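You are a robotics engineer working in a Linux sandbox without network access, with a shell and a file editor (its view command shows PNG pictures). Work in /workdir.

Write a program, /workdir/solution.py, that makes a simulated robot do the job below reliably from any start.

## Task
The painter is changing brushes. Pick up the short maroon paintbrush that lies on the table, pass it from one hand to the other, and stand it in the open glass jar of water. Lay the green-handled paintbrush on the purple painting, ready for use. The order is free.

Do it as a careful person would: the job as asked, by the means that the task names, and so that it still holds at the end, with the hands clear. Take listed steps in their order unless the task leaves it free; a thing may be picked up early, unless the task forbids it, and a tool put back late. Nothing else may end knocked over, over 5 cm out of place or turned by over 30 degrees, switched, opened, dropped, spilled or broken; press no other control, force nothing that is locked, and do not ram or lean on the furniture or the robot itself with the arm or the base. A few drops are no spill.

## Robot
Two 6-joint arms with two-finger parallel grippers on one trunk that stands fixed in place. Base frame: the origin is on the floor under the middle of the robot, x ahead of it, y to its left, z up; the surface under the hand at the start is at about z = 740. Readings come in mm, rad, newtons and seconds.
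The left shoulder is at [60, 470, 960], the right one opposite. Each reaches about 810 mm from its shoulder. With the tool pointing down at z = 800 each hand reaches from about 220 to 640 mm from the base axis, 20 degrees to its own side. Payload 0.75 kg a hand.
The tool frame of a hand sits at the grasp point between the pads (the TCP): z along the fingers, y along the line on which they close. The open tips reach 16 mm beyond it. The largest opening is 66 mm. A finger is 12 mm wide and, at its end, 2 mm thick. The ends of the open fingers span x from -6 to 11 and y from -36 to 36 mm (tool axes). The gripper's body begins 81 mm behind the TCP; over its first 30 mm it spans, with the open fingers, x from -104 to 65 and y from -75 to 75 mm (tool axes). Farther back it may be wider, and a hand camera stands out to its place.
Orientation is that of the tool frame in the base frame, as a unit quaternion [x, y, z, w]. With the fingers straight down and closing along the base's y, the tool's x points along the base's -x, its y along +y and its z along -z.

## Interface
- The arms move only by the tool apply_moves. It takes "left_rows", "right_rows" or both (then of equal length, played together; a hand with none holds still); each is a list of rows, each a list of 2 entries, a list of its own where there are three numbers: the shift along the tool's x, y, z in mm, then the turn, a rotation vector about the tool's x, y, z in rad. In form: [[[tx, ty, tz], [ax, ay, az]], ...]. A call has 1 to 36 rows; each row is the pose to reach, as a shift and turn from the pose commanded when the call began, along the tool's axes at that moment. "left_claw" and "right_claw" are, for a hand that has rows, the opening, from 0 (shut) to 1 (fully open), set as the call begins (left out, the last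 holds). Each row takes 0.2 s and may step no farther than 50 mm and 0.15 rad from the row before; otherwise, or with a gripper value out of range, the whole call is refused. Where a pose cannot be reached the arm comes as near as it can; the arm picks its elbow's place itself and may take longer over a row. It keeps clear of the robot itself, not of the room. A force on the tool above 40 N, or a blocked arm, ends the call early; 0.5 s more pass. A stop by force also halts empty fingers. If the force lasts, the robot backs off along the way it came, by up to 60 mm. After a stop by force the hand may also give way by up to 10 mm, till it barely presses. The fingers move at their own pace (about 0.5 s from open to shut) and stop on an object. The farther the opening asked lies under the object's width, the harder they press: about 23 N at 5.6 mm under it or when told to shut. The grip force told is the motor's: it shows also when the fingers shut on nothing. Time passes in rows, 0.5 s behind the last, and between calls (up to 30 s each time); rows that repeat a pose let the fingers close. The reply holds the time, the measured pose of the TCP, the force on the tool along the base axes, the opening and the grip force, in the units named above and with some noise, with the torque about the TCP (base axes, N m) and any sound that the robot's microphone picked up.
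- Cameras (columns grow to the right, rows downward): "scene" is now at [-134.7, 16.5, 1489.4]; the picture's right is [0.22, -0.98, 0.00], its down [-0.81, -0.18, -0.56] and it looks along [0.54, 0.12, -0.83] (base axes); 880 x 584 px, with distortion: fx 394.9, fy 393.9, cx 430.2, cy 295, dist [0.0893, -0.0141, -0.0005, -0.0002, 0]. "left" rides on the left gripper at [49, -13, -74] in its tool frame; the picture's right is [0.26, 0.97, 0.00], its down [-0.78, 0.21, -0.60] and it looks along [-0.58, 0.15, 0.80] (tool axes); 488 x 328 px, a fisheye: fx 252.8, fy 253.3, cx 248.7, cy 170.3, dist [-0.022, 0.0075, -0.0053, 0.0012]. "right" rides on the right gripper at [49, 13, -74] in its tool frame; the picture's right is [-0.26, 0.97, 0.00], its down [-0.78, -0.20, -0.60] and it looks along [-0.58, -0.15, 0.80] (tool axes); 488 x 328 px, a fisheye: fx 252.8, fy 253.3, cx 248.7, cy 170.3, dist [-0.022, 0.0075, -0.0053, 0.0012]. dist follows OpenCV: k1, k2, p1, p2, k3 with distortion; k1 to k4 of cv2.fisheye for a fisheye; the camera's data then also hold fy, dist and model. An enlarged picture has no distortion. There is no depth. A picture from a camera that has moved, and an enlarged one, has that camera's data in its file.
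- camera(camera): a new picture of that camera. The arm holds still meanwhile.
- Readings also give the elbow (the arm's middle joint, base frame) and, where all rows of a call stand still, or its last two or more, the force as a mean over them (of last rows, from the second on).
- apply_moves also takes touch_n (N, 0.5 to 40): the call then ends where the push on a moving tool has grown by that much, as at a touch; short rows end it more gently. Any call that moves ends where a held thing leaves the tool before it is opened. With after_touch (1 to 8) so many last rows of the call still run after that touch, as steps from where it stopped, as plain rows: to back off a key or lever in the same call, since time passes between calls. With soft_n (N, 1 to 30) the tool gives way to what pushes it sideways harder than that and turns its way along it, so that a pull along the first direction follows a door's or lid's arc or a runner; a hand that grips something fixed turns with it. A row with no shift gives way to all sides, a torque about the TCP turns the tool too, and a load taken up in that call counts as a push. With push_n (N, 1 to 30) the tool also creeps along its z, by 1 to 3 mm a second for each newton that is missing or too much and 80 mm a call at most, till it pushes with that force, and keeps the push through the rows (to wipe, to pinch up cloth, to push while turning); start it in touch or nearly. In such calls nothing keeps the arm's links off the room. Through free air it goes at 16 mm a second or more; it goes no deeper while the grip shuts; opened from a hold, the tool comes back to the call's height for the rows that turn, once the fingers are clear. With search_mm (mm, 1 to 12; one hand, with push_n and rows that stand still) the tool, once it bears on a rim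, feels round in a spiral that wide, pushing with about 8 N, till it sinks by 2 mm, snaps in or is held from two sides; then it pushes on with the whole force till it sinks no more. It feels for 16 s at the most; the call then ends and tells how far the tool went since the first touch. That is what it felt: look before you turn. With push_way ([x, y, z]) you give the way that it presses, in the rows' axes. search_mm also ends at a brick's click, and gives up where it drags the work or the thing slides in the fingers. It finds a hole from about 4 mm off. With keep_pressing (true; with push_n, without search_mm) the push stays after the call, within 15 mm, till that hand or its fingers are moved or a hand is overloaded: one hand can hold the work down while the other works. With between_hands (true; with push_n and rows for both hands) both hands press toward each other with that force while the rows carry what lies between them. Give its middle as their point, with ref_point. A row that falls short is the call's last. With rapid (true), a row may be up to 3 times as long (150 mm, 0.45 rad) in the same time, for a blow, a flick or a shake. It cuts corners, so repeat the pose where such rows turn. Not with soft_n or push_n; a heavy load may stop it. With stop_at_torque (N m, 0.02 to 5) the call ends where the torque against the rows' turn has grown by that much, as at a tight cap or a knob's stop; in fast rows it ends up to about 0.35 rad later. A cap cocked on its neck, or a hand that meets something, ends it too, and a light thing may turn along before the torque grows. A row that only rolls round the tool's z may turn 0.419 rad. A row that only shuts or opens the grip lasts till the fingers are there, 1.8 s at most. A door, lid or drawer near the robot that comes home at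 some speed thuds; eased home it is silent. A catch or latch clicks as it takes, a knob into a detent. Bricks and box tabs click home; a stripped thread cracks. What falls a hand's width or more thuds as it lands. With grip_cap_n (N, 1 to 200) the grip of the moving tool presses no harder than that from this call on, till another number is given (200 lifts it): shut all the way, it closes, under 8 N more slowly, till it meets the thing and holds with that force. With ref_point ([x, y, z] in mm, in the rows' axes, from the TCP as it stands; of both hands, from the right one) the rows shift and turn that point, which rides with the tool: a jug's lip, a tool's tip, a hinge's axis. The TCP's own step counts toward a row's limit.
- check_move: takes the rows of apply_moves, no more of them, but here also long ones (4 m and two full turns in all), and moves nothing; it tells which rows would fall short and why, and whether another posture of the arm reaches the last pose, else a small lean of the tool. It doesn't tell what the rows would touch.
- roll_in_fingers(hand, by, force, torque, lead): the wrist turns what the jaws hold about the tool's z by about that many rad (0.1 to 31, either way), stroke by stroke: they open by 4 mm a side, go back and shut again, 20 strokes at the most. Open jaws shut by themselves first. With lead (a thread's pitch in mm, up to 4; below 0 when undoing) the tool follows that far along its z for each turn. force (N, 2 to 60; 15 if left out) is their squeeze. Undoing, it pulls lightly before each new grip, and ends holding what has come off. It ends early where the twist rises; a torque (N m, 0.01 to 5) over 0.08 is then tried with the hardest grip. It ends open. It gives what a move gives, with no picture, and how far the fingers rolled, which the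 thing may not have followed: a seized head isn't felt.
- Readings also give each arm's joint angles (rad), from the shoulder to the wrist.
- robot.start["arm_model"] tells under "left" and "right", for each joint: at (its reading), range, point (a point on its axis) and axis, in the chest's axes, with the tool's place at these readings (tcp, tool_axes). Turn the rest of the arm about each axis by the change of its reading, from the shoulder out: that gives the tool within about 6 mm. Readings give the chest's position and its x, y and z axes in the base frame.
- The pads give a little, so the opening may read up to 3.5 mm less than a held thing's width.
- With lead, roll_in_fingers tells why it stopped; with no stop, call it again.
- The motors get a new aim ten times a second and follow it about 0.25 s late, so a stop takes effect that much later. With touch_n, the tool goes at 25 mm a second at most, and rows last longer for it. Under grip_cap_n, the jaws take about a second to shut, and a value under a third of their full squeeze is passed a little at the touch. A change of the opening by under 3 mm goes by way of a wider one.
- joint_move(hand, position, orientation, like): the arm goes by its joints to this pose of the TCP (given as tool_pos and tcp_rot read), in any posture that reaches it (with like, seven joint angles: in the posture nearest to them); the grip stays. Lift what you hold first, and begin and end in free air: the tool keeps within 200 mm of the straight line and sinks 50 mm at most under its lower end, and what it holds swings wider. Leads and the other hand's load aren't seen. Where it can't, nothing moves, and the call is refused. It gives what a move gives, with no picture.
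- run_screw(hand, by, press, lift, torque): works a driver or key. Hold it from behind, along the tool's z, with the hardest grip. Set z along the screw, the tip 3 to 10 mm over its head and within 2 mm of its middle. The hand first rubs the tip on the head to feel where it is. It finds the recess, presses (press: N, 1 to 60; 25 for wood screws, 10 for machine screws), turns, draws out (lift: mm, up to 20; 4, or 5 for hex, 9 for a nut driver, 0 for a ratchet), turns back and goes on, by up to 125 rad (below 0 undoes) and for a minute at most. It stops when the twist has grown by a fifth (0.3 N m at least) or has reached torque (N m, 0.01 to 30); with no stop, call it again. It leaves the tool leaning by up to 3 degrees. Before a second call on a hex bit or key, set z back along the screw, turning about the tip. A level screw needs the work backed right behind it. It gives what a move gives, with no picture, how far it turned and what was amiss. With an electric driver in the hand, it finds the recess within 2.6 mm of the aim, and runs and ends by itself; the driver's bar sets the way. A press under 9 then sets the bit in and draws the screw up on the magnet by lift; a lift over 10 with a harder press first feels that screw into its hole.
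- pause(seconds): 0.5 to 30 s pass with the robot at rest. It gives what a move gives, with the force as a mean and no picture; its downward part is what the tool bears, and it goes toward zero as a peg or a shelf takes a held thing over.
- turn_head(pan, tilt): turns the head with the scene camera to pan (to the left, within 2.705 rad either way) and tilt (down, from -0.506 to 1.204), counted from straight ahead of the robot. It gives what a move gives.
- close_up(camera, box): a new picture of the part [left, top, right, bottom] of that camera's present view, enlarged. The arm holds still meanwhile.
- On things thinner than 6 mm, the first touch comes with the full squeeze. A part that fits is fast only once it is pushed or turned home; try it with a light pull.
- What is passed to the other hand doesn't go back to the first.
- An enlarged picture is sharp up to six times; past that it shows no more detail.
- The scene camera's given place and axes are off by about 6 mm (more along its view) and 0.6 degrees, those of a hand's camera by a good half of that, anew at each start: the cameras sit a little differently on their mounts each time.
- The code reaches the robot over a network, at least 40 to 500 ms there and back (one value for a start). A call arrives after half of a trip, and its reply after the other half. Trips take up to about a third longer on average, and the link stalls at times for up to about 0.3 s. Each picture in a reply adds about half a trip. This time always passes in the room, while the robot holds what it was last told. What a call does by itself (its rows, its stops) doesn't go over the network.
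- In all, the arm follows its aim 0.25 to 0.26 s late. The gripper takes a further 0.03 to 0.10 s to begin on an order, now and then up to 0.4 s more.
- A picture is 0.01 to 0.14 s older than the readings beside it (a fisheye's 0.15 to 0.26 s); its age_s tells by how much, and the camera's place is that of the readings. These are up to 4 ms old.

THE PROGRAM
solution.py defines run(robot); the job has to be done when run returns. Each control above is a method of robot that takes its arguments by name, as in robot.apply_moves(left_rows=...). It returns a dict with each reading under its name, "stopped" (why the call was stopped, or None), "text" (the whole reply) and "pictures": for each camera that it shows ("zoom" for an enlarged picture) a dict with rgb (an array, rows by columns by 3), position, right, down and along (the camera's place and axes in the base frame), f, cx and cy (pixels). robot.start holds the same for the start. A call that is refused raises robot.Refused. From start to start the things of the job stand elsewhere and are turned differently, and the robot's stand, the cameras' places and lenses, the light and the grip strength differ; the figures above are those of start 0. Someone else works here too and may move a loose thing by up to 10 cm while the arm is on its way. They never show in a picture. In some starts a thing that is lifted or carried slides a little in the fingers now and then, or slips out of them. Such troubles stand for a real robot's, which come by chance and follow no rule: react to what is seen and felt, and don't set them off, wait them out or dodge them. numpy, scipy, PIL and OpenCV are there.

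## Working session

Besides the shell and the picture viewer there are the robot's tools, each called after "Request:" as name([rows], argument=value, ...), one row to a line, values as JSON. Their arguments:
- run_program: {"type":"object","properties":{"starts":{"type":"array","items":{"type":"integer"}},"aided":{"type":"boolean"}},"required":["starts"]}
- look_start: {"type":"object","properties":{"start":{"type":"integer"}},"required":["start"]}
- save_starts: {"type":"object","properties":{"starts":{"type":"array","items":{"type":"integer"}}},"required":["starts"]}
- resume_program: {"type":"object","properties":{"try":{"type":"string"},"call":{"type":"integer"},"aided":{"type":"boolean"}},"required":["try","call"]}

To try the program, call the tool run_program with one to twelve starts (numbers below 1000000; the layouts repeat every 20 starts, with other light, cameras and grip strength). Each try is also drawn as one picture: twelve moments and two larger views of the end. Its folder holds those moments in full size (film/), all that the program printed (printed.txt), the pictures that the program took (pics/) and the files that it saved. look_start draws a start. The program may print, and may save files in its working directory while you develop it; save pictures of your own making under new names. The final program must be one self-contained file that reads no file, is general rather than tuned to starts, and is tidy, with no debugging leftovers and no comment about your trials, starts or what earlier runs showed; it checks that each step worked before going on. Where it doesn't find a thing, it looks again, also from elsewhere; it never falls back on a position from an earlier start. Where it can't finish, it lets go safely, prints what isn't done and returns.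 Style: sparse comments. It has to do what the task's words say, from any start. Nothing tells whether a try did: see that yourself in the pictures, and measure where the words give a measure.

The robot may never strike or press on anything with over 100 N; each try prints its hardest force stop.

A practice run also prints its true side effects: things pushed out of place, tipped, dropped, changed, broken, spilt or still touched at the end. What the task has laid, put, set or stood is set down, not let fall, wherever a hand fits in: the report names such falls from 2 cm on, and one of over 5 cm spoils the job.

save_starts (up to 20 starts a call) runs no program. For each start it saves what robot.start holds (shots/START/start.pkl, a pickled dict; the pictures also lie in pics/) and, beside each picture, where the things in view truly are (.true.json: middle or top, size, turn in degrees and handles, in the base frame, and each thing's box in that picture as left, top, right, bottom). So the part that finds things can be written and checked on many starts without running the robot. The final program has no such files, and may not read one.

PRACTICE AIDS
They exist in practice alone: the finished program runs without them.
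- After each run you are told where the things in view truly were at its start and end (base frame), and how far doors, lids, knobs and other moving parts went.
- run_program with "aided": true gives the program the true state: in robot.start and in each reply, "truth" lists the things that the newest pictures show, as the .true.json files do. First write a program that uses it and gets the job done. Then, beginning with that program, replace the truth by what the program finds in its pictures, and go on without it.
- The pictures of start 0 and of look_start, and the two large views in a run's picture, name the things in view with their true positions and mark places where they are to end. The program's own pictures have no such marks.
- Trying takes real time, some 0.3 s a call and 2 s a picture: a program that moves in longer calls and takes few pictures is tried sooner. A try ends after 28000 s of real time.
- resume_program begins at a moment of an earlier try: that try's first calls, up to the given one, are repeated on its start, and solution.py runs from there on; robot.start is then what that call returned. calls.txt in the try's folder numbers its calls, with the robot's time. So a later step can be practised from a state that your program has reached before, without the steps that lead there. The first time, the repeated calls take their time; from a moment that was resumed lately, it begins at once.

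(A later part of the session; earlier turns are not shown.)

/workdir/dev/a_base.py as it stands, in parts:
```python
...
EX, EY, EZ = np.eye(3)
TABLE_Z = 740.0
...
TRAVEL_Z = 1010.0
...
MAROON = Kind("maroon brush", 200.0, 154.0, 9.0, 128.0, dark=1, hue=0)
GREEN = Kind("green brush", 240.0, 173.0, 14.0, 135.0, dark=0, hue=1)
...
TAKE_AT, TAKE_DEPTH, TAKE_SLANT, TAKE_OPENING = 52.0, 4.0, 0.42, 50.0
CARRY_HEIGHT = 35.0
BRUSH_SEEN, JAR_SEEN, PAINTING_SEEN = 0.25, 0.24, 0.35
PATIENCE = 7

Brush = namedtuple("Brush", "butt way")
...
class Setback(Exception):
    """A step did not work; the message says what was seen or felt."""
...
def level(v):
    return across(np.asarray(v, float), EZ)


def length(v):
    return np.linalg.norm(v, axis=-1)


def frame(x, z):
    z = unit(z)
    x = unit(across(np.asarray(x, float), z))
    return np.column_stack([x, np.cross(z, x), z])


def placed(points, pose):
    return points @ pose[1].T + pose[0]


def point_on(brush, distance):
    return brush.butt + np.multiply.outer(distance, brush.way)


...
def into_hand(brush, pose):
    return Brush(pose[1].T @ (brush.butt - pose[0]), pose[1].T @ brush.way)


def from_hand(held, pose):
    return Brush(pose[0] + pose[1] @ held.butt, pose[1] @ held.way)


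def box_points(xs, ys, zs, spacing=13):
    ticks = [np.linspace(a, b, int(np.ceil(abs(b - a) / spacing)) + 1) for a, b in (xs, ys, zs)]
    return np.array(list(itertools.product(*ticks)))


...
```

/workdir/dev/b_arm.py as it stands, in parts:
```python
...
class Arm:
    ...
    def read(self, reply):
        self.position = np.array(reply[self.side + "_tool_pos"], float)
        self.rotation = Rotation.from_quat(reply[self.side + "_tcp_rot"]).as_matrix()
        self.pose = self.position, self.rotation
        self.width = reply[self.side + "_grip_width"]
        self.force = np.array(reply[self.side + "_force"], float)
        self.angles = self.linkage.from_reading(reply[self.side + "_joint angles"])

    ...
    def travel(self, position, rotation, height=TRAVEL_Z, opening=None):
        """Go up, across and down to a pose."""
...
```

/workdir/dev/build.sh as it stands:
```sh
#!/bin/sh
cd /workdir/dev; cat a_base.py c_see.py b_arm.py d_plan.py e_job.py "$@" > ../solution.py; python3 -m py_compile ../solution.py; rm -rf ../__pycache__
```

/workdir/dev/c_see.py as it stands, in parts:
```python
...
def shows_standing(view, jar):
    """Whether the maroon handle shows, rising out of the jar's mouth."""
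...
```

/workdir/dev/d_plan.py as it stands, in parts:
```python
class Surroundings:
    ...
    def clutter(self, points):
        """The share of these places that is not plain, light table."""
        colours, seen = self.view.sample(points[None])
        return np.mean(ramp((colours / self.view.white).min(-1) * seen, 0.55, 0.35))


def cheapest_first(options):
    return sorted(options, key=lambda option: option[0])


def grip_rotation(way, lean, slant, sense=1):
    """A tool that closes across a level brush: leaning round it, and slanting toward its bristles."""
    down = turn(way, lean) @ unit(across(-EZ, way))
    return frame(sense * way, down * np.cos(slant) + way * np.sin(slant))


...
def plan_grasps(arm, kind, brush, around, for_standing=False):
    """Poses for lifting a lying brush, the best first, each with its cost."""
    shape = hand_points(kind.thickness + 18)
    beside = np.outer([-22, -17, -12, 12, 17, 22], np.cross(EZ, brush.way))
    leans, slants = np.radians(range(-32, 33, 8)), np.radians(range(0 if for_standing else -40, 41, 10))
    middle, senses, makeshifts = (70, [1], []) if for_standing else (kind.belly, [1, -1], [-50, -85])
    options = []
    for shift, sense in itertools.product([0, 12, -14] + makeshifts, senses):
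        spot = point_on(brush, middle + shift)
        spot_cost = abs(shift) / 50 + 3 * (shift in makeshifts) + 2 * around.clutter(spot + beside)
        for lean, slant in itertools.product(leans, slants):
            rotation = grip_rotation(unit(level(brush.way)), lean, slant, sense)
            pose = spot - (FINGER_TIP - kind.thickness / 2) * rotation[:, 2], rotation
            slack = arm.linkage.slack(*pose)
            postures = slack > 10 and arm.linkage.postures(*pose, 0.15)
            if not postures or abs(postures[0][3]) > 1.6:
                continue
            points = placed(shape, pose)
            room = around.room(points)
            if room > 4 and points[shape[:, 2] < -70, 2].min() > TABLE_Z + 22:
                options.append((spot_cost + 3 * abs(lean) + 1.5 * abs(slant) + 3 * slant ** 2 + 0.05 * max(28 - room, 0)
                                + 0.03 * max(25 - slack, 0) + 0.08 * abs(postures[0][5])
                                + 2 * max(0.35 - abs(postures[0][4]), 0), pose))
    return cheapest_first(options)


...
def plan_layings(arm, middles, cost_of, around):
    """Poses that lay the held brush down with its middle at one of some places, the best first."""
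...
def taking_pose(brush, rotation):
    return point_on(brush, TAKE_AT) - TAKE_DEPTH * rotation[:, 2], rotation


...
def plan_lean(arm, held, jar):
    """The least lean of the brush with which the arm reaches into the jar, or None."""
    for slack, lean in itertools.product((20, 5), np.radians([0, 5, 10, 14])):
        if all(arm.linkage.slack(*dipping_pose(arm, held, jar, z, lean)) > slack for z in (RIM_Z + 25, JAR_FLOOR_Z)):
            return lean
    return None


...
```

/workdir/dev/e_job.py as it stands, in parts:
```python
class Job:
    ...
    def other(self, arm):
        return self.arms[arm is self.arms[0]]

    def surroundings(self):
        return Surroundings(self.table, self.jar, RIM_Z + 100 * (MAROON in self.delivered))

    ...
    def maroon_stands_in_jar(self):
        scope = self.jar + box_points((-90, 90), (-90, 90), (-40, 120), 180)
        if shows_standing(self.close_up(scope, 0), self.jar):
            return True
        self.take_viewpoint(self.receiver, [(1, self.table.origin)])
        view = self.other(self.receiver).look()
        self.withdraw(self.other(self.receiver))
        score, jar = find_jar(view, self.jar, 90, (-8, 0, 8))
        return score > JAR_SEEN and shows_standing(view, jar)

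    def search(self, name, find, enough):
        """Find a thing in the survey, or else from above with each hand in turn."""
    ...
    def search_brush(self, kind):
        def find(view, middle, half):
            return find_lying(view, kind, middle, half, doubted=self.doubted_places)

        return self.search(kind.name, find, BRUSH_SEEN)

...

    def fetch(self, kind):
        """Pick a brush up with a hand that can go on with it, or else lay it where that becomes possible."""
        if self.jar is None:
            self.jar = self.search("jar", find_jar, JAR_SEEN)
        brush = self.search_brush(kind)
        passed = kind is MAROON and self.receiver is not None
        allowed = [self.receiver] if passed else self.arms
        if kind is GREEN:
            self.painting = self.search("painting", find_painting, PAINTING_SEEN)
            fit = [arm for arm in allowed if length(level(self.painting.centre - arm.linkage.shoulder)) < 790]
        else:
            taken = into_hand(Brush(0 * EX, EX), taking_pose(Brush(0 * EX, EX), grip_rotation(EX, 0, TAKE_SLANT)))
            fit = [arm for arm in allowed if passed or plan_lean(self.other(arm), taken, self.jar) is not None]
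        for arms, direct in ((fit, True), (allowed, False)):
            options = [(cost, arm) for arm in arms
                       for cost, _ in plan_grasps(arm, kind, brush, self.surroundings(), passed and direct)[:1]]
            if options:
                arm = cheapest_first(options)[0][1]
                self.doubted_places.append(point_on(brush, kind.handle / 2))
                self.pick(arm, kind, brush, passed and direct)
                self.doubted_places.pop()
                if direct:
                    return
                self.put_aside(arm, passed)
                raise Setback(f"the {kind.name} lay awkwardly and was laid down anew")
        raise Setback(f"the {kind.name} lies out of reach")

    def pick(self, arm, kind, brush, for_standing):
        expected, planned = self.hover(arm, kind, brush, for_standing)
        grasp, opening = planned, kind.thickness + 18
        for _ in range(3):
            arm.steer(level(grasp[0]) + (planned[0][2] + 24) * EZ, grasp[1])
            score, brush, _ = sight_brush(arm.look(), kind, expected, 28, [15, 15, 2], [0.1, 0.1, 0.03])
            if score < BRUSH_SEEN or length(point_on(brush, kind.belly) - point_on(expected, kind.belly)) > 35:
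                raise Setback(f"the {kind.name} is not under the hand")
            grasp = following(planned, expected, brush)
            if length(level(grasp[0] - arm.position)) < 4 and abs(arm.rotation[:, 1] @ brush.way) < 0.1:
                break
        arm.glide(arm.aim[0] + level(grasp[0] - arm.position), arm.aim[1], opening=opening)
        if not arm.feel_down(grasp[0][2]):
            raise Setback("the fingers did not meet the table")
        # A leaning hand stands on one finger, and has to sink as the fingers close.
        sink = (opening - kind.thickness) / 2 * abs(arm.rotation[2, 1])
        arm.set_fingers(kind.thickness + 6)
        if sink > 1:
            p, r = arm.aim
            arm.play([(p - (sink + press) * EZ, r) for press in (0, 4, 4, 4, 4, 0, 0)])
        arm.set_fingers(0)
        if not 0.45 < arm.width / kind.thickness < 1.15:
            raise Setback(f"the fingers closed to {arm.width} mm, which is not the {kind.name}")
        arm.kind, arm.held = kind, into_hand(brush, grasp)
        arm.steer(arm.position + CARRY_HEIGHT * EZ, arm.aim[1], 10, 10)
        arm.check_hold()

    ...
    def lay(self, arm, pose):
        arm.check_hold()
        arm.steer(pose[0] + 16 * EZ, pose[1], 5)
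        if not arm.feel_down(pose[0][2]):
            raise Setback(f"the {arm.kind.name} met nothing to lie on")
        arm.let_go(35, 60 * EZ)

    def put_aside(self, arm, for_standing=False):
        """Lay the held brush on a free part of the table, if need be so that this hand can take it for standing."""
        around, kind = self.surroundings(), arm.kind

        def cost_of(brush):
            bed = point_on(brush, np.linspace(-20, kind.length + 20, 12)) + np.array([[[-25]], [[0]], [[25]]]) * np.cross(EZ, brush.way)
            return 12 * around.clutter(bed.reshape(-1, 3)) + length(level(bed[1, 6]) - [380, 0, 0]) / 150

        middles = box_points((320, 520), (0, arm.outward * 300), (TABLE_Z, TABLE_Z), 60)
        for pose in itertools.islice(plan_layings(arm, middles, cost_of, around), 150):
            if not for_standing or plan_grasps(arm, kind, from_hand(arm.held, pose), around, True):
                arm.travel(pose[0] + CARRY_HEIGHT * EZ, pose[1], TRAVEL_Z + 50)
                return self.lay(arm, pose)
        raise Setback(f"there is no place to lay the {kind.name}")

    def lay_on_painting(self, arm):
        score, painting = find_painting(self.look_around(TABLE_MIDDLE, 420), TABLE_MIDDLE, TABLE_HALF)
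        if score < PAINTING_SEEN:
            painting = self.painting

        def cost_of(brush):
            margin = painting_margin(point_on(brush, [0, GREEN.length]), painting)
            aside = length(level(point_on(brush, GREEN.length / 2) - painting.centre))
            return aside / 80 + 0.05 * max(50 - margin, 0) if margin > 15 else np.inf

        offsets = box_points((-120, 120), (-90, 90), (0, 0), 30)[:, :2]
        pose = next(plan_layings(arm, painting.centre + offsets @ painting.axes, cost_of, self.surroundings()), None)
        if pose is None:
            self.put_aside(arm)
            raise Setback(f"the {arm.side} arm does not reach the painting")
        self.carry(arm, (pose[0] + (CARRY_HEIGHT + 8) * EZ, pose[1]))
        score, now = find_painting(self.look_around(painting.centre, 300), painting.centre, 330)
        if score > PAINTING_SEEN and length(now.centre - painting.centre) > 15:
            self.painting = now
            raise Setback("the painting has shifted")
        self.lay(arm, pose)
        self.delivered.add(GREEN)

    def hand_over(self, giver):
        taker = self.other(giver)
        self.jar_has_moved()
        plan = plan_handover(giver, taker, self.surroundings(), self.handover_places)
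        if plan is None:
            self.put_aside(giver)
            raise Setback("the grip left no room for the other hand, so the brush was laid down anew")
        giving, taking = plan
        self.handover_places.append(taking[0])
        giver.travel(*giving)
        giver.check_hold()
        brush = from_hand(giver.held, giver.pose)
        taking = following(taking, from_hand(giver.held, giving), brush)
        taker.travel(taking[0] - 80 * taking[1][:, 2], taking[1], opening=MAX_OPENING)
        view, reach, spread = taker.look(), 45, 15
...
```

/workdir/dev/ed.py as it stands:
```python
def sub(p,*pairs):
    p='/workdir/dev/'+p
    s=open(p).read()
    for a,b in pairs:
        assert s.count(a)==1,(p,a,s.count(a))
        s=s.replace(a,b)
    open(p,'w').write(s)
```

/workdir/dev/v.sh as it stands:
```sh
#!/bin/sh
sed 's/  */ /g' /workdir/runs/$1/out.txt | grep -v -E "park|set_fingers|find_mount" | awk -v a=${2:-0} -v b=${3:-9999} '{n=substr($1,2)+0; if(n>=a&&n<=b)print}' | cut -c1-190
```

View /tmp/m.png

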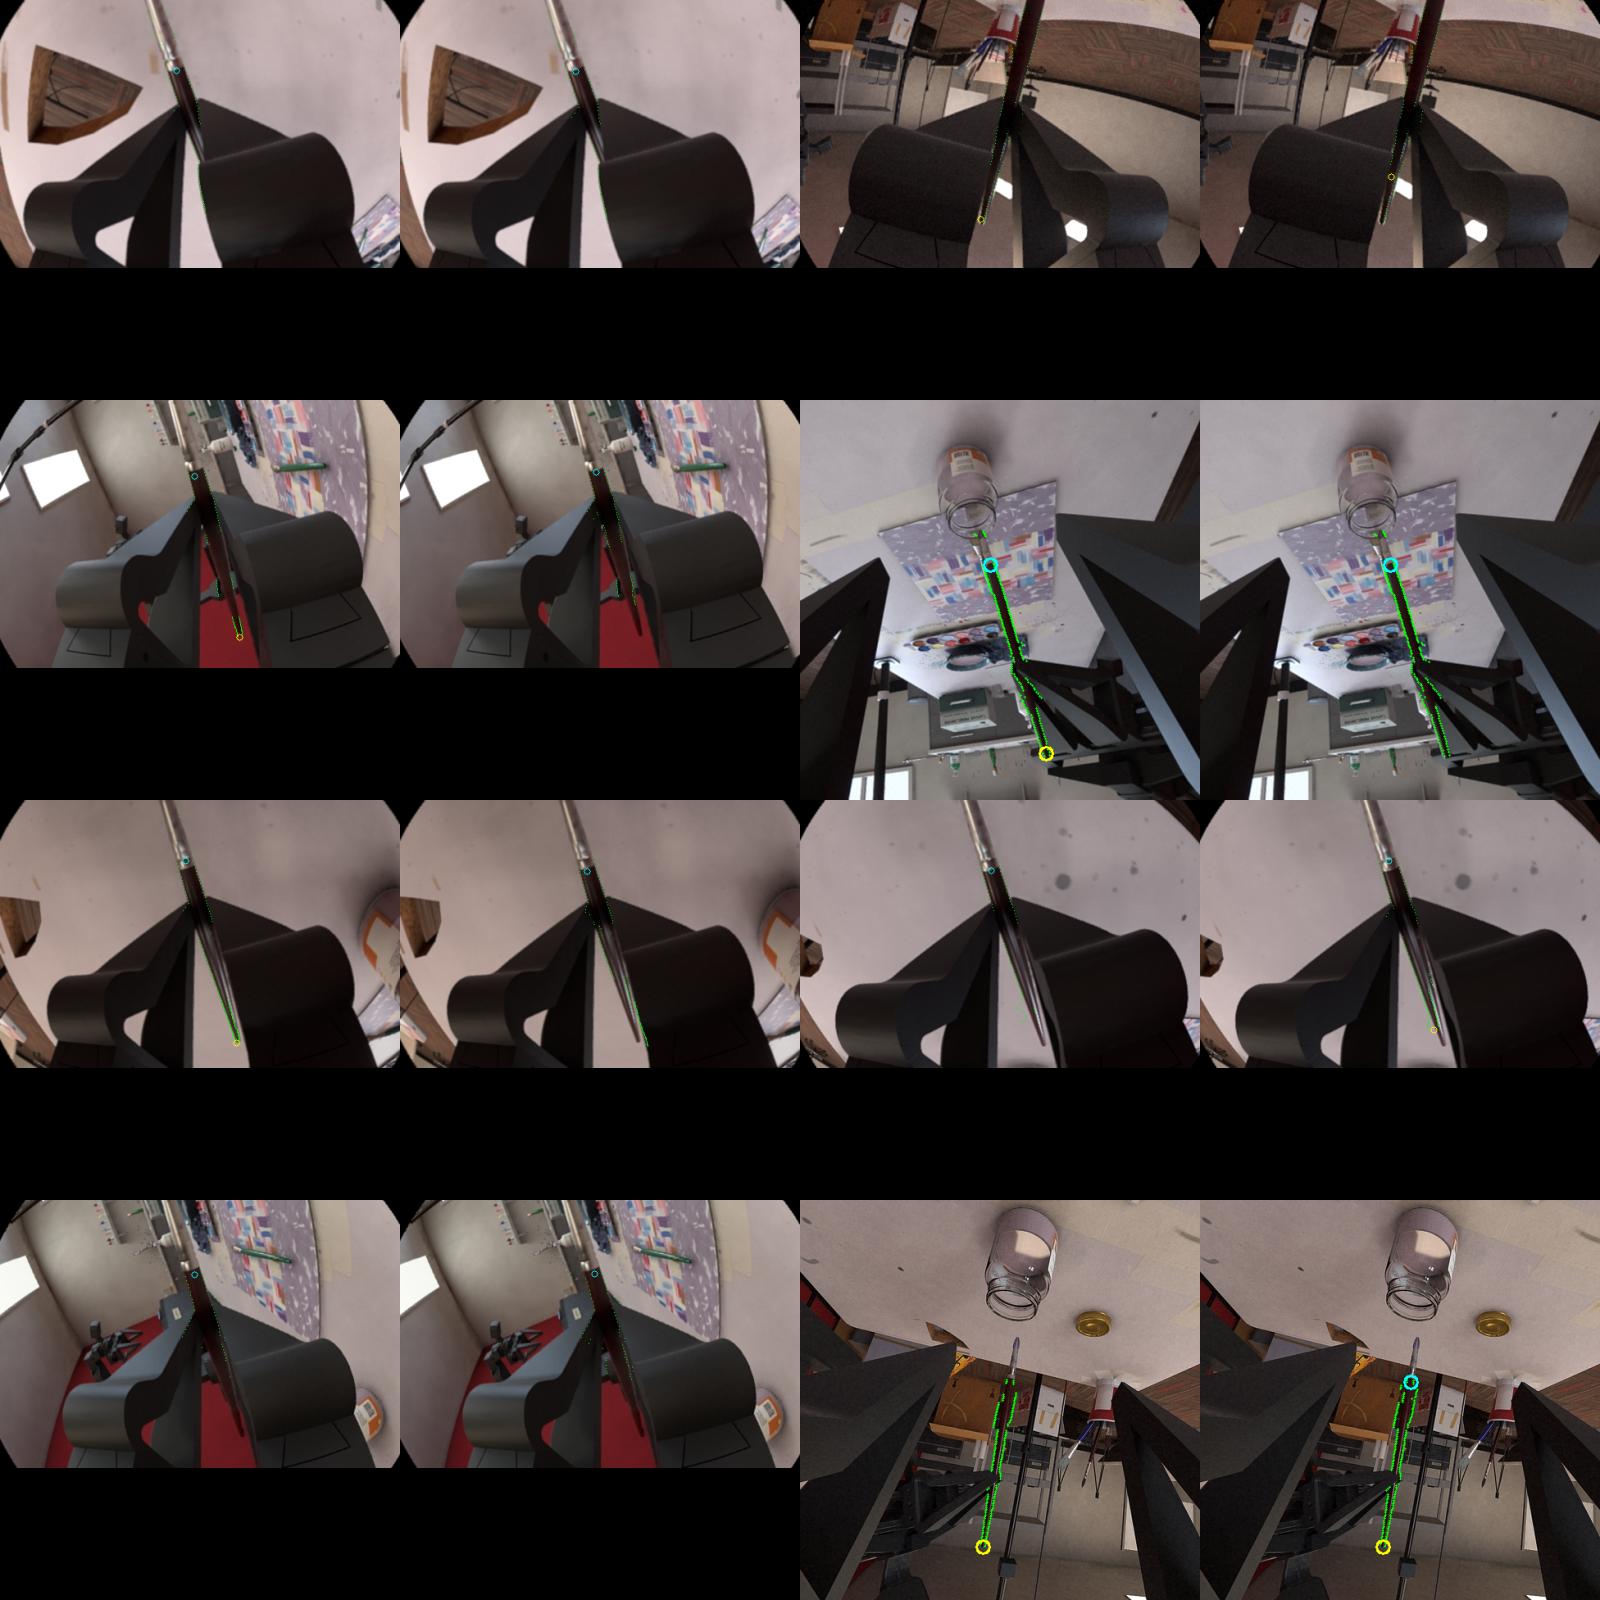

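```bash
cd /workdir; python3 - <<'E'
exec(open('/workdir/dev/ed.py').read())
s=open('/workdir/dev/e_job.py').read()
a=s.index('    def fetch(self, kind):'); b=s.index('    def pick(self')
old_fetch=s[a:b]
a=s.index('    def put_aside('); b=s.index('    def lay_on_painting(')
old_put=s[a:b]
sub('e_job.py',(old_fetch,'''    def able_arms(self, kind, arms):
        """Those of the arms that could go on with a brush once they had picked it up."""
        if kind is GREEN:
            self.painting = self.search("painting", find_painting, PAINTING_SEEN)
            return [arm for arm in arms if length(level(self.painting.centre - arm.linkage.shoulder)) < 790]
        sample = Brush(np.zeros(3), EX)
        taken = into_hand(sample, taking_pose(sample, grip_rotation(sample.way, 0, TAKE_SLANT)))
        return [arm for arm in arms if plan_lean(self.receiver or self.other(arm), taken, self.jar) is not None]

    def fetch(self, kind):
        """Pick a brush up with a hand that can go on with it, or else lay it where that becomes possible."""
        if self.jar is None:
            self.jar = self.search("jar", find_jar, JAR_SEEN)
        brush = self.search_brush(kind)
        passed = kind is MAROON and self.receiver is not None
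        allowed = [self.receiver] if passed else self.arms
        able = self.able_arms(kind, allowed)
        if not able:
            raise Setback(f"the place for the {kind.name} is out of reach")
        for arms, direct in ((able, True), (allowed, False)):
            options = [(cost, arm) for arm in arms
                       for cost, _ in plan_grasps(arm, kind, brush, self.surroundings(), passed and direct)[:1]]
            if options:
                arm = cheapest_first(options)[0][1]
                self.doubted_places.append(point_on(brush, kind.handle / 2))
                self.pick(arm, kind, brush, passed and direct)
                self.doubted_places.pop()
                if direct:
                    return
                self.put_aside(arm, able, passed)
                raise Setback(f"the {kind.name} lay awkwardly and was laid down anew")
        raise Setback(f"the {kind.name} lies out of reach")

'''),(old_put,'''    def put_aside(self, arm, next_arms=(), for_standing=False):
        """Lay the held brush on a free part of the table, where one of the next arms, if any, takes it with ease."""
        around, kind = self.surroundings(), arm.kind

        def cost_of(brush):
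            bed = placed(box_points((-20, kind.length + 20), (-25, 25), (0, 0), 25), (brush.butt, frame(brush.way, EZ)))
            return 12 * around.clutter(bed) + length(level(bed.mean(0)) - 380 * EX) / 150

        middles = box_points((320, 520), (-arm.outward * 120, arm.outward * 300), (TABLE_Z, TABLE_Z), 60)
        for pose in itertools.islice(plan_layings(arm, middles, cost_of, around), 150):
            costs = [cost for other in next_arms
                     for cost, _ in plan_grasps(other, kind, from_hand(arm.held, pose), around, for_standing)]
            if not next_arms or min(costs, default=np.inf) < EASY_GRASP:
                arm.travel(pose[0] + CARRY_HEIGHT * EZ, pose[1], TRAVEL_Z + 50)
                return self.lay(arm, pose)
        raise Setback(f"there is no place to lay the {kind.name}")

'''),("return score > JAR_SEEN and shows_standing(view, jar)","return score > 0.6 * JAR_SEEN and shows_standing(view, jar)"),
("""            self.put_aside(giver)
""","""            self.put_aside(giver, [giver])
"""),
("""            self.put_aside(arm)
            raise Setback(f"the {arm.side} arm does not reach the painting")""","""            self.put_aside(arm, [self.other(arm)])
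            raise Setback(f"the {arm.side} arm does not reach the painting")"""))
sub('a_base.py',("PATIENCE = 7","EASY_GRASP = 0.9\nPATIENCE = 7"))
sub('d_plan.py',('''    leans, slants = np.radians(range(-32, 33, 8)), np.radians(range(0 if for_standing else -40, 41, 10))
    middle, senses, makeshifts = (70, [1], []) if for_standing else (kind.belly, [1, -1], [-50, -85])
''','''    if for_standing:
        middle, senses, makeshifts, leans, slants = 70, [1], [], range(-8, 9, 8), range(0, 41, 10)
    else:
        middle, senses, makeshifts, leans, slants = kind.belly, [1, -1], [-50, -85], range(-32, 33, 8), range(-40, 41, 10)
'''),("itertools.product(leans, slants):","itertools.product(np.radians(leans), np.radians(slants)):"))
E
cat dev/y_table.py; grep -h plan_grasps runs/010*/out.txt | sed 's/.*-> ((\([0-9.]*\).*/\1/' | sort -n | awk '{a[NR]=$1} END{for(i=1;i<=NR;i+=4) printf "%s ",a[i]}'; dev/v.sh 012_start8 100 999 | grep -E "PRINT|Job|plan_gr" | head -50
```

```text
FAULTS={1:'giver drop',2:'giver drop high',10:'green drop late',12:'jar drop',14:'hide standing',15:'taker drop high',17:'hide painting',7:'makeshift',9:'right stands',5:'taker drop',8:'taker drop high',16:'giver drop'}
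[12 [59 [73 [82 0.02 0.03 0.06 0.06 0.08 0.10 0.15 0.31 0.37 0.39 0.40 0.42 0.44 0.50 0.62 0.84 0.85 0.96 1.23 1.46 1.69 1.94 2.37 [132 195s] > Job.hand_over right
[166 256s] > Job.stand_in_jar left
[168 260s] PRINT FAULT drop
[170 263s] PRINT Setback: injected: the thing left the tool
[170 263s] > Job.recover
[179 280s] > Job.survey
[183 281s] > Job.green_lies_on_painting
[183 281s] Job.green_lies_on_painting -> True 8.2s
[183 281s] > Job.maroon_stands_in_jar
[195 315s] Job.maroon_stands_in_jar -> False 1.9s
[195 315s] PRINT Setback: the maroon brush is not in its place
[195 315s] > Job.recover
[198 319s] > Job.survey
[202 320s] > Job.green_lies_on_painting
[202 320s] Job.green_lies_on_painting -> True 9.7s
[202 320s] > Job.fetch m
[202 320s] plan_grasps m -> ((1.42 ([336.6 -97.5 755. ] x[99.3 12.1 -0. ]z[ 4.9 -40.4 -91.4]))) 0.0s
[202 320s] plan_grasps m -> ((1.42 ([336.6 -97.5 755. ] x[99.3 12.1 -0. ]z[ 4.9 -40.4 -91.4]))) 0.0s
[207 350s] plan_grasps m -> ((1.66 ([ 328.6 -101. 753. ] x[98.8 15.6 0. ]z[ 6.4 -40.2 -91.4]))) 0.0s
[240 391s] PRINT Setback: the fingers closed to 0.0 mm, which is not the maroon brush
[240 391s] > Job.recover
[251 412s] > Job.survey
[255 414s] > Job.green_lies_on_painting
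[255 414s] Job.green_lies_on_painting -> True 8.4s
[255 414s] > Job.fetch m
[255 414s] plan_grasps m -> ((1.83 ([ 340.5 -116.4 754.3] x[96.3 26.8 0. ]z[ 14.2 -51. -84.8]))) 0.0s
[255 414s] plan_grasps m -> ((1.83 ([ 340.5 -116.4 754.3] x[96.3 26.8 0. ]z[ 14.2 -51. -84.8]))) 0.0s
[260 441s] plan_grasps m -> ((2.18 ([ 331.7 -117.5 757.1] x[96. 28. 0.]z[ 11.4 -39. -91.4]))) 0.0s
[296 485s] > Job.stand_in_jar left
[300 496s] PRINT Setback: the left arm was stopped: stopped in row 26 (left hand): the held thing left the tool; the commanded pose is now the measured one
[300 496s] > Job.recover
[309 510s] > Job.survey
[313 512s] > Job.green_lies_on_painting
[313 512s] Job.green_lies_on_painting -> True 7.0s
[313 512s] > Job.maroon_stands_in_jar
[325 543s] Job.maroon_stands_in_jar -> False 2.1s
[325 543s] PRINT Setback: the maroon brush is not in its place
[325 543s] > Job.recover
[327 546s] > Job.survey
[331 547s] > Job.green_lies_on_painting
[331 547s] Job.green_lies_on_painting -> True 8.0s
[331 547s] > Job.fetch m
[331 547s] plan_grasps m -> () 0.0s
[331 547s] plan_grasps m -> () 0.1s
[331 547s] PRINT Setback: the maroon brush lies out of reach
[331 547s] > Job.recover
[333 567s] > Job.survey
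[337 568s] > Job.green_lies_on_painting
[337 568s] Job.green_lies_on_painting -> True 9.8s
[337 568s] > Job.fetch m
```

```bash
cd /workdir; echo "FAULTS={1:'giver drop',8:'taker drop high',9:'right stands',14:'hide standing',3:'taker drop',6:'giver drop high',11:'taker drop',13:'giver drop',19:'taker drop high',18:'green drop'}" > dev/y_table.py; dev/build.sh z_log.py y_fault.py y_table.py
```

```text
(no output)
```

Request:
run_program(starts=[1,8,9,14,3,6,11,13,19,18], aided=true)

```text
start 1: the program ran to its end; ended at 396 s after 253 calls; force stops 0; side effects: none; picture: runs/013_start1/film.png
truly, at the start (base frame, mm): short maroon paintbrush middle [484.0, -141.0, 744.0], turned -128.0 degrees; brush jar top [344.0, -83.0, 744.0], turned 89.0 degrees; flat paintbrush middle [328.0, 511.0, 747.0], turned 4.0 degrees; painted canvas panel middle [460.0, 230.0, 742.0], turned 180.0 degrees; glass jar middle [344.0, -83.0, 791.0], turned 89.0 degrees; sky blue paint pot middle [490.0, 469.0, 751.0], turned 116.0 degrees; mauve paint pot middle [532.0, 468.0, 751.0], turned 5.0 degrees; black paint pot middle [491.0, 511.0, 751.0], turned 5.0 degrees; pink paint pot middle [574.0, 467.0, 751.0], turned -32.0 degrees; grey paint pot middle [533.0, 510.0, 751.0], turned -32.0 degrees; paint palette middle [596.0, 488.0, 748.0], turned 179.0 degrees; red paint pot middle [575.0, 509.0, 751.0], turned -69.0 degrees; ice blue paint pot middle [616.0, 466.0, 751.0], turned 116.0 degrees; coral paint pot middle [617.0, 508.0, 751.0], turned 5.0 degrees; violet paint pot middle [658.0, 465.0, 751.0], turned 42.0 degrees; cream paint pot middle [659.0, 507.0, 751.0], turned 5.0 degrees
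truly, at the end (base frame, mm): short maroon paintbrush middle [361.0, -74.0, 841.0], turned -163.0 degrees; brush jar top [344.0, -83.0, 744.0], turned 89.0 degrees; flat paintbrush middle [458.0, 242.0, 751.0], turned 44.0 degrees; painted canvas panel middle [462.0, 225.0, 742.0], turned 180.0 degrees; sky blue paint pot middle [490.0, 469.0, 751.0], turned 116.0 degrees; black paint pot middle [491.0, 511.0, 751.0], turned 5.0 degrees; mauve paint pot middle [532.0, 468.0, 751.0], turned 5.0 degrees; grey paint pot middle [533.0, 510.0, 751.0], turned -32.0 degrees; paint rag middle [467.0, 679.0, 749.0], its own corners [[536.0, 772.0, 743.0], [401.0, 778.0, 755.0], [401.0, 583.0, 754.0], [539.0, 584.0, 750.0]], 63% lying open; pink paint pot middle [574.0, 467.0, 751.0], turned -32.0 degrees; red paint pot middle [575.0, 509.0, 751.0], turned -69.0 degrees; paint palette middle [596.0, 488.0, 748.0], turned 179.0 degrees
FAULT 1 giver drop
[106] FAULT drop
[108] Setback: injected: the thing left the tool
[253] Done: the green brush is lying on the painting.
[253] Done: the maroon brush is standing in the jar.

start 8: the program ran to its end; ended at 639 s after 352 calls; force stops 0; side effects: none; picture: runs/013_start8/film.png
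truly, at the start (base frame, mm): short maroon paintbrush middle [659.0, -322.0, 744.0], turned -77.0 degrees; flat paintbrush middle [365.0, 238.0, 747.0], turned -81.0 degrees; painted canvas panel middle [610.0, 230.0, 742.0], turned -180.0 degrees; glass jar middle [476.0, -8.0, 791.0], turned -141.0 degrees
truly, at the end (base frame, mm): short maroon paintbrush middle [408.0, -140.0, 744.0], turned -1.0 degrees; brush jar top [476.0, -8.0, 744.0], turned -141.0 degrees; flat paintbrush middle [618.0, 235.0, 751.0], turned -109.0 degrees; painted canvas panel middle [601.0, 234.0, 742.0], turned 180.0 degrees
FAULT 8 taker drop high
[161] FAULT drop
[163] Setback: injected: the thing left the tool
[190] Setback: the maroon brush is not in its place
[244] Setback: the fingers closed to 0.0 mm, which is not the maroon brush
[264] Setback: the maroon brush has shifted out of the left hand's reach
[284] Setback: the maroon brush has shifted out of the left hand's reach
[304] Setback: the maroon brush has shifted out of the left hand's reach
[345] Setback: the maroon brush lies out of reach
[352] Done: the green brush is lying on the painting.
[352] Not done: the maroon brush was not seen standing in the jar.

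start 9: the program ran to its end; ended at 330 s after 200 calls; force stops 0; side effects: none; picture: runs/013_start9/film.png
truly, at the start (base frame, mm): short maroon paintbrush middle [496.0, -154.0, 744.0], turned -162.0 degrees; brush jar top [364.0, -11.0, 744.0], turned -124.0 degrees; flat paintbrush middle [309.0, 341.0, 747.0], turned -90.0 degrees; painted canvas panel middle [510.0, 230.0, 742.0], turned -180.0 degrees; glass jar middle [364.0, -11.0, 791.0], turned -124.0 degrees; sky blue paint pot middle [540.0, 469.0, 751.0], turned 116.0 degrees; mauve paint pot middle [582.0, 468.0, 751.0], turned 5.0 degrees; black paint pot middle [541.0, 511.0, 751.0], turned 5.0 degrees; pink paint pot middle [624.0, 467.0, 751.0], turned -32.0 degrees; grey paint pot middle [583.0, 510.0, 751.0], turned -32.0 degrees; paint palette middle [646.0, 488.0, 748.0], turned 179.0 degrees; red paint pot middle [625.0, 509.0, 751.0], turned -69.0 degrees; ice blue paint pot middle [666.0, 467.0, 751.0], turned 116.0 degrees; coral paint pot middle [667.0, 509.0, 751.0], turned 5.0 degrees; violet paint pot middle [708.0, 466.0, 751.0], turned 42.0 degrees; cream paint pot middle [709.0, 508.0, 751.0], turned 5.0 degrees
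truly, at the end (base frame, mm): short maroon paintbrush middle [454.0, 51.0, 748.0], turned -62.0 degrees; brush jar top [364.0, -11.0, 744.0], turned -124.0 degrees; flat paintbrush middle [507.0, 238.0, 751.0], turned -95.0 degrees; painted canvas panel middle [497.0, 231.0, 742.0], turned 179.0 degrees; sky blue paint pot middle [540.0, 469.0, 751.0], turned 116.0 degrees; black paint pot middle [541.0, 511.0, 751.0], turned 5.0 degrees; mauve paint pot middle [582.0, 468.0, 751.0], turned 5.0 degrees; grey paint pot middle [583.0, 510.0, 751.0], turned -32.0 degrees; paint rag middle [517.0, 680.0, 749.0], its own corners [[586.0, 772.0, 743.0], [451.0, 778.0, 755.0], [450.0, 583.0, 754.0], [589.0, 584.0, 750.0]], 63% lying open
FAULT 9 right stands
[112] Setback: there is no place to lay the maroon brush
[150] Setback: the left arm does not reach the jar
[155] Setback: the left arm does not reach the jar
[159] Setback: the left arm does not reach the jar
[163] Setback: the left arm does not reach the jar
[167] Setback: the left arm does not reach the jar
[171] Setback: the left arm does not reach the jar
[200] Done: the green brush is lying on the painting.
[200] Not done: the maroon brush was not seen standing in the jar.

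start 14: the program ran to its end; ended at 340 s after 217 calls; force stops 0; side effects: none; picture: runs/013_start14/film.png
truly, at the start (base frame, mm): short maroon paintbrush middle [386.0, -158.0, 744.0], turned -155.0 degrees; brush jar top [348.0, -6.0, 744.0], turned 90.0 degrees; flat paintbrush middle [322.0, 263.0, 747.0], turned -80.0 degrees; painted canvas panel middle [510.0, 230.0, 742.0], turned -180.0 degrees; glass jar middle [348.0, -6.0, 791.0], turned 90.0 degrees; sky blue paint pot middle [540.0, 469.0, 751.0], turned 116.0 degrees; mauve paint pot middle [582.0, 468.0, 751.0], turned 5.0 degrees; black paint pot middle [541.0, 511.0, 751.0], turned 5.0 degrees; pink paint pot middle [624.0, 467.0, 751.0], turned -32.0 degrees; grey paint pot middle [583.0, 510.0, 751.0], turned -32.0 degrees; paint palette middle [646.0, 488.0, 748.0], turned 179.0 degrees; ice blue paint pot middle [666.0, 467.0, 751.0], turned 116.0 degrees; red paint pot middle [625.0, 509.0, 751.0], turned -69.0 degrees; coral paint pot middle [667.0, 509.0, 751.0], turned 5.0 degrees; violet paint pot middle [708.0, 466.0, 751.0], turned 42.0 degrees; cream paint pot middle [709.0, 508.0, 751.0], turned 5.0 degrees
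truly, at the end (base frame, mm): short maroon paintbrush middle [335.0, -20.0, 841.0], turned 42.0 degrees; brush jar top [348.0, -6.0, 744.0], turned 90.0 degrees; flat paintbrush middle [508.0, 228.0, 751.0], turned -73.0 degrees; painted canvas panel middle [517.0, 231.0, 742.0], turned 180.0 degrees; sky blue paint pot middle [540.0, 469.0, 751.0], turned 116.0 degrees; black paint pot middle [541.0, 511.0, 751.0], turned 5.0 degrees; mauve paint pot middle [582.0, 468.0, 751.0], turned 5.0 degrees; grey paint pot middle [583.0, 510.0, 751.0], turned -32.0 degrees
FAULT 14 hide standing
[217] Done: the green brush is lying on the painting.
[217] Done: the maroon brush is standing in the jar.

start 3: the program ran to its end; ended at 483 s after 300 calls; force stops 0; side effects: none; picture: runs/013_start3/film.png
truly, at the start (base frame, mm): short maroon paintbrush middle [441.0, -150.0, 744.0], turned 147.0 degrees; brush jar top [301.0, -56.0, 744.0], turned 94.0 degrees; flat paintbrush middle [241.0, 309.0, 747.0], turned -89.0 degrees; painted canvas panel middle [510.0, 230.0, 742.0], turned 180.0 degrees; glass jar middle [301.0, -56.0, 791.0], turned 94.0 degrees; sky blue paint pot middle [540.0, 469.0, 751.0], turned 116.0 degrees; mauve paint pot middle [582.0, 468.0, 751.0], turned 5.0 degrees; black paint pot middle [541.0, 511.0, 751.0], turned 5.0 degrees; pink paint pot middle [624.0, 467.0, 751.0], turned -32.0 degrees; grey paint pot middle [583.0, 510.0, 751.0], turned -32.0 degrees; red paint pot middle [625.0, 509.0, 751.0], turned -69.0 degrees; paint palette middle [646.0, 488.0, 748.0], turned 179.0 degrees; ice blue paint pot middle [666.0, 466.0, 751.0], turned 116.0 degrees; lid middle [700.0, -150.0, 747.0], turned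 180.0 degrees
truly, at the end (base frame, mm): short maroon paintbrush middle [289.0, -40.0, 841.0], turned -50.0 degrees; brush jar top [301.0, -56.0, 744.0], turned 94.0 degrees; flat paintbrush middle [525.0, 222.0, 751.0], turned -89.0 degrees; painted canvas panel middle [511.0, 230.0, 742.0], turned 180.0 degrees; sky blue paint pot middle [540.0, 469.0, 751.0], turned 116.0 degrees; black paint pot middle [541.0, 511.0, 751.0], turned 5.0 degrees; mauve paint pot middle [582.0, 468.0, 751.0], turned 5.0 degrees; grey paint pot middle [583.0, 510.0, 751.0], turned -32.0 degrees
FAULT 3 taker drop
[153] FAULT drop
[155] Setback: injected: the thing left the tool
[175] Setback: the maroon brush has shifted out of the left hand's reach
[300] Done: the green brush is lying on the painting.
[300] Done: the maroon brush is standing in the jar.

start 6: the program ran to its end; ended at 393 s after 261 calls; force stops 0; side effects: none; picture: runs/013_start6/film.png
truly, at the start (base frame, mm): short maroon paintbrush middle [348.0, -153.0, 744.0], turned -147.0 degrees; flat paintbrush middle [295.0, 552.0, 747.0], turned 99.0 degrees; painted canvas panel middle [460.0, 230.0, 742.0], turned -180.0 degrees; glass jar middle [318.0, -23.0, 791.0], turned 1.0 degrees; sky blue paint pot middle [490.0, 469.0, 751.0], turned 116.0 degrees; black paint pot middle [491.0, 511.0, 751.0], turned 5.0 degrees; mauve paint pot middle [532.0, 468.0, 751.0], turned 5.0 degrees; grey paint pot middle [533.0, 510.0, 751.0], turned -32.0 degrees; pink paint pot middle [574.0, 467.0, 751.0], turned -32.0 degrees; red paint pot middle [575.0, 509.0, 751.0], turned -69.0 degrees; paint palette middle [596.0, 488.0, 748.0], turned 179.0 degrees; ice blue paint pot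 middle [616.0, 467.0, 751.0], turned 116.0 degrees; coral paint pot middle [617.0, 509.0, 751.0], turned 5.0 degrees; paint rag middle [467.0, 680.0, 749.0], its own corners [[536.0, 772.0, 743.0], [401.0, 778.0, 755.0], [400.0, 583.0, 754.0], [539.0, 584.0, 750.0]], 63% lying open; rinse bowl middle [591.0, 613.0, 766.0], turned -145.0 degrees; violet paint pot middle [658.0, 466.0, 751.0], turned 42.0 degrees
truly, at the end (base frame, mm): short maroon paintbrush middle [302.0, -12.0, 842.0], turned -38.0 degrees; brush jar top [318.0, -23.0, 744.0], turned 1.0 degrees; flat paintbrush middle [458.0, 246.0, 751.0], turned 102.0 degrees; painted canvas panel middle [464.0, 231.0, 742.0], turned 180.0 degrees; sky blue paint pot middle [490.0, 469.0, 751.0], turned 116.0 degrees; black paint pot middle [491.0, 511.0, 751.0], turned 5.0 degrees; mauve paint pot middle [532.0, 468.0, 751.0], turned 5.0 degrees; grey paint pot middle [533.0, 510.0, 751.0], turned -32.0 degrees; paint rag middle [467.0, 680.0, 749.0], its own corners [[536.0, 772.0, 743.0], [401.0, 778.0, 755.0], [400.0, 583.0, 754.0], [539.0, 584.0, 750.0]], 63% lying open; pink paint pot middle [574.0, 467.0, 751.0], turned -32.0 degrees; red paint pot middle [575.0, 509.0, 751.0], turned -69.0 degrees
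FAULT 6 giver drop high
[109] FAULT drop
[111] Setback: injected: the thing left the tool
[261] Done: the green brush is lying on the painting.
[261] Done: the maroon brush is standing in the jar.

start 11: the program ran to its end; ended at 484 s after 295 calls; force stops 0; side effects: none; picture: runs/013_start11/film.png
truly, at the start (base frame, mm): short maroon paintbrush middle [650.0, -218.0, 744.0], turned 1.0 degrees; brush jar top [513.0, -31.0, 744.0], turned 4.0 degrees; flat paintbrush middle [312.0, 223.0, 747.0], turned -94.0 degrees; painted canvas panel middle [510.0, 230.0, 742.0], turned 180.0 degrees; sky blue paint pot middle [540.0, 469.0, 751.0], turned 116.0 degrees; glass jar middle [513.0, -31.0, 791.0], turned 4.0 degrees; mauve paint pot middle [582.0, 468.0, 751.0], turned 5.0 degrees; black paint pot middle [541.0, 511.0, 751.0], turned 5.0 degrees; pink paint pot middle [624.0, 467.0, 751.0], turned -32.0 degrees; grey paint pot middle [583.0, 510.0, 751.0], turned -32.0 degrees; ice blue paint pot middle [666.0, 466.0, 751.0], turned 116.0 degrees; paint palette middle [646.0, 488.0, 748.0], turned 179.0 degrees; red paint pot middle [625.0, 509.0, 751.0], turned -69.0 degrees; coral paint pot middle [667.0, 508.0, 751.0], turned 5.0 degrees; violet paint pot middle [708.0, 465.0, 751.0], turned 42.0 degrees; cream paint pot middle [709.0, 507.0, 751.0], turned 5.0 degrees
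truly, at the end (base frame, mm): short maroon paintbrush middle [449.0, 86.0, 748.0], turned -39.0 degrees; brush jar top [513.0, -31.0, 744.0], turned 4.0 degrees; flat paintbrush middle [504.0, 232.0, 751.0], turned -90.0 degrees; painted canvas panel middle [519.0, 230.0, 742.0], turned -180.0 degrees; sky blue paint pot middle [540.0, 469.0, 751.0], turned 116.0 degrees; black paint pot middle [541.0, 511.0, 751.0], turned 5.0 degrees; mauve paint pot middle [582.0, 468.0, 751.0], turned 5.0 degrees; grey paint pot middle [583.0, 510.0, 751.0], turned -32.0 degrees
FAULT 11 taker drop
[151] Setback: the grip left no room for the other hand, so the brush was laid down anew
[246] FAULT drop
[248] Setback: injected: the thing left the tool
[263] Setback: the maroon brush lies out of reach
[271] Setback: the maroon brush lies out of reach
[277] Setback: the maroon brush lies out of reach
[283] Setback: the maroon brush lies out of reach
[289] Setback: the maroon brush lies out of reach
[295] Done: the green brush is lying on the painting.
[295] Not done: the maroon brush was not seen standing in the jar.

start 13: the program ran to its end; ended at 297 s after 164 calls; force stops 0; side effects: task brush on the floor; picture: runs/013_start13/film.png
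truly, at the start (base frame, mm): short maroon paintbrush middle [289.0, -414.0, 744.0], turned -130.0 degrees; brush jar top [305.0, -266.0, 744.0], turned -116.0 degrees; flat paintbrush middle [613.0, 241.0, 747.0], turned 29.0 degrees; painted canvas panel middle [523.0, -127.0, 742.0], turned 135.0 degrees; glass jar middle [305.0, -266.0, 791.0], turned -116.0 degrees; lid middle [389.0, -530.0, 747.0], turned 135.0 degrees; flat paintbrush middle [344.0, -778.0, 832.0], turned 56.0 degrees; flat paintbrush middle [370.0, -791.0, 853.0], turned -1.0 degrees; round paintbrush middle [322.0, -774.0, 834.0], turned 109.0 degrees; sky blue paint pot middle [714.0, 21.0, 751.0], turned 71.0 degrees; flat paintbrush middle [298.0, -790.0, 864.0], turned 159.0 degrees
truly, at the end (base frame, mm): short maroon paintbrush middle [81.0, 313.0, 4.0], turned -46.0 degrees; flat paintbrush middle [470.0, -39.0, 751.0], turned -121.0 degrees; painted canvas panel middle [517.0, -122.0, 742.0], turned 135.0 degrees; lid middle [389.0, -530.0, 747.0], turned 135.0 degrees; glass jar middle [305.0, -266.0, 791.0], turned -116.0 degrees; flat paintbrush middle [298.0, -790.0, 864.0], turned 159.0 degrees; round paintbrush middle [322.0, -774.0, 834.0], turned 109.0 degrees; flat paintbrush middle [370.0, -791.0, 853.0], turned -1.0 degrees; flat paintbrush middle [344.0, -778.0, 832.0], turned 56.0 degrees; tablet middle [677.0, 647.0, 1034.0], turned 137.0 degrees; flat paintbrush middle [303.0, -810.0, 827.0], turned 174.0 degrees; long maroon paintbrush middle [302.0, -840.0, 880.0], turned -143.0 degrees; flat paintbrush middle [360.0, -804.0, 827.0], turned -29.0 degrees; flat paintbrush middle [309.0, -820.0, 823.0], turned -162.0 degrees; round paintbrush middle [352.0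, -828.0, 835.0], turned -38.0 degrees; round paintbrush middle [332.0, -839.0, 828.0], turned -92.0 degrees
FAULT 13 giver drop
[109] FAULT drop
[111] Setback: injected: the thing left the tool
[127] Setback: the maroon brush lies out of reach
[134] Setback: the maroon brush lies out of reach
[140] Setback: the maroon brush lies out of reach
[146] Setback: the maroon brush lies out of reach
[152] Setback: the maroon brush lies out of reach
[158] Setback: the maroon brush lies out of reach
[164] Done: the green brush is lying on the painting.
[164] Not done: the maroon brush was not seen standing in the jar.

start 19: the program ran to its end; ended at 602 s after 358 calls; force stops 0; side effects: none; picture: runs/013_start19/film.png
truly, at the start (base frame, mm): short maroon paintbrush middle [444.0, -95.0, 744.0], turned 169.0 degrees; brush jar top [495.0, -3.0, 744.0], turned -90.0 degrees; flat paintbrush middle [248.0, 336.0, 747.0], turned -86.0 degrees; painted canvas panel middle [510.0, 230.0, 742.0], turned 180.0 degrees; glass jar middle [495.0, -3.0, 791.0], turned -90.0 degrees; sky blue paint pot middle [540.0, 469.0, 751.0], turned 116.0 degrees; mauve paint pot middle [582.0, 468.0, 751.0], turned 5.0 degrees; black paint pot middle [541.0, 511.0, 751.0], turned 5.0 degrees; lid middle [700.0, -150.0, 747.0], turned 180.0 degrees; grey paint pot middle [583.0, 510.0, 751.0], turned -32.0 degrees; pink paint pot middle [624.0, 467.0, 751.0], turned -32.0 degrees
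truly, at the end (base frame, mm): short maroon paintbrush middle [512.0, -13.0, 841.0], turned 154.0 degrees; brush jar top [495.0, -3.0, 744.0], turned -90.0 degrees; flat paintbrush middle [505.0, 225.0, 751.0], turned -90.0 degrees; painted canvas panel middle [510.0, 230.0, 742.0], turned 180.0 degrees; sky blue paint pot middle [540.0, 469.0, 751.0], turned 116.0 degrees; black paint pot middle [541.0, 511.0, 751.0], turned 5.0 degrees; mauve paint pot middle [582.0, 468.0, 751.0], turned 5.0 degrees; grey paint pot middle [583.0, 510.0, 751.0], turned -32.0 degrees
FAULT 19 taker drop high
[151] FAULT drop
[153] Setback: injected: the thing left the tool
[179] Setback: the maroon brush is not in its place
[243] Setback: the maroon brush lay awkwardly and was laid down anew
[358] Done: the green brush is lying on the painting.
[358] Done: the maroon brush is standing in the jar.

start 18: the program ran to its end; ended at 504 s after 279 calls; force stops 0; side effects: none; picture: runs/013_start18/film.png
truly, at the start (base frame, mm): short maroon paintbrush middle [536.0, -229.0, 744.0], turned -21.0 degrees; brush jar top [512.0, -107.0, 744.0], turned -116.0 degrees; flat paintbrush middle [306.0, 373.0, 747.0], turned -79.0 degrees; painted canvas panel middle [510.0, 230.0, 742.0], turned 180.0 degrees; sky blue paint pot middle [540.0, 469.0, 751.0], turned 116.0 degrees; mauve paint pot middle [582.0, 468.0, 751.0], turned 5.0 degrees; black paint pot middle [541.0, 511.0, 751.0], turned 5.0 degrees; pink paint pot middle [624.0, 467.0, 751.0], turned -32.0 degrees; grey paint pot middle [583.0, 510.0, 751.0], turned -32.0 degrees; paint palette middle [646.0, 488.0, 748.0], turned 179.0 degrees; ice blue paint pot middle [666.0, 466.0,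 751.0], turned 116.0 degrees; red paint pot middle [625.0, 509.0, 751.0], turned -69.0 degrees; coral paint pot middle [667.0, 508.0, 751.0], turned 5.0 degrees; violet paint pot middle [708.0, 465.0, 751.0], turned 42.0 degrees; cream paint pot middle [709.0, 507.0, 751.0], turned 5.0 degrees; brown paint pot middle [750.0, 464.0, 751.0], turned 5.0 degrees
truly, at the end (base frame, mm): short maroon paintbrush middle [496.0, -96.0, 841.0], turned -31.0 degrees; brush jar top [512.0, -107.0, 744.0], turned -116.0 degrees; flat paintbrush middle [494.0, 212.0, 751.0], turned -77.0 degrees; painted canvas panel middle [506.0, 229.0, 742.0], turned 180.0 degrees; sky blue paint pot middle [540.0, 469.0, 751.0], turned 116.0 degrees; black paint pot middle [541.0, 511.0, 751.0], turned 5.0 degrees; mauve paint pot middle [582.0, 468.0, 751.0], turned 5.0 degrees; grey paint pot middle [583.0, 510.0, 751.0], turned -32.0 degrees; paint rag middle [517.0, 679.0, 749.0], its own corners [[586.0, 772.0, 743.0], [451.0, 778.0, 755.0], [451.0, 583.0, 754.0], [589.0, 584.0, 750.0]], 63% lying open
FAULT 18 green drop
[50] FAULT drop
[52] Setback: injected: the thing left the tool
[279] Done: the green brush is lying on the painting.
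[279] Done: the maroon brush is standing in the jar.
```

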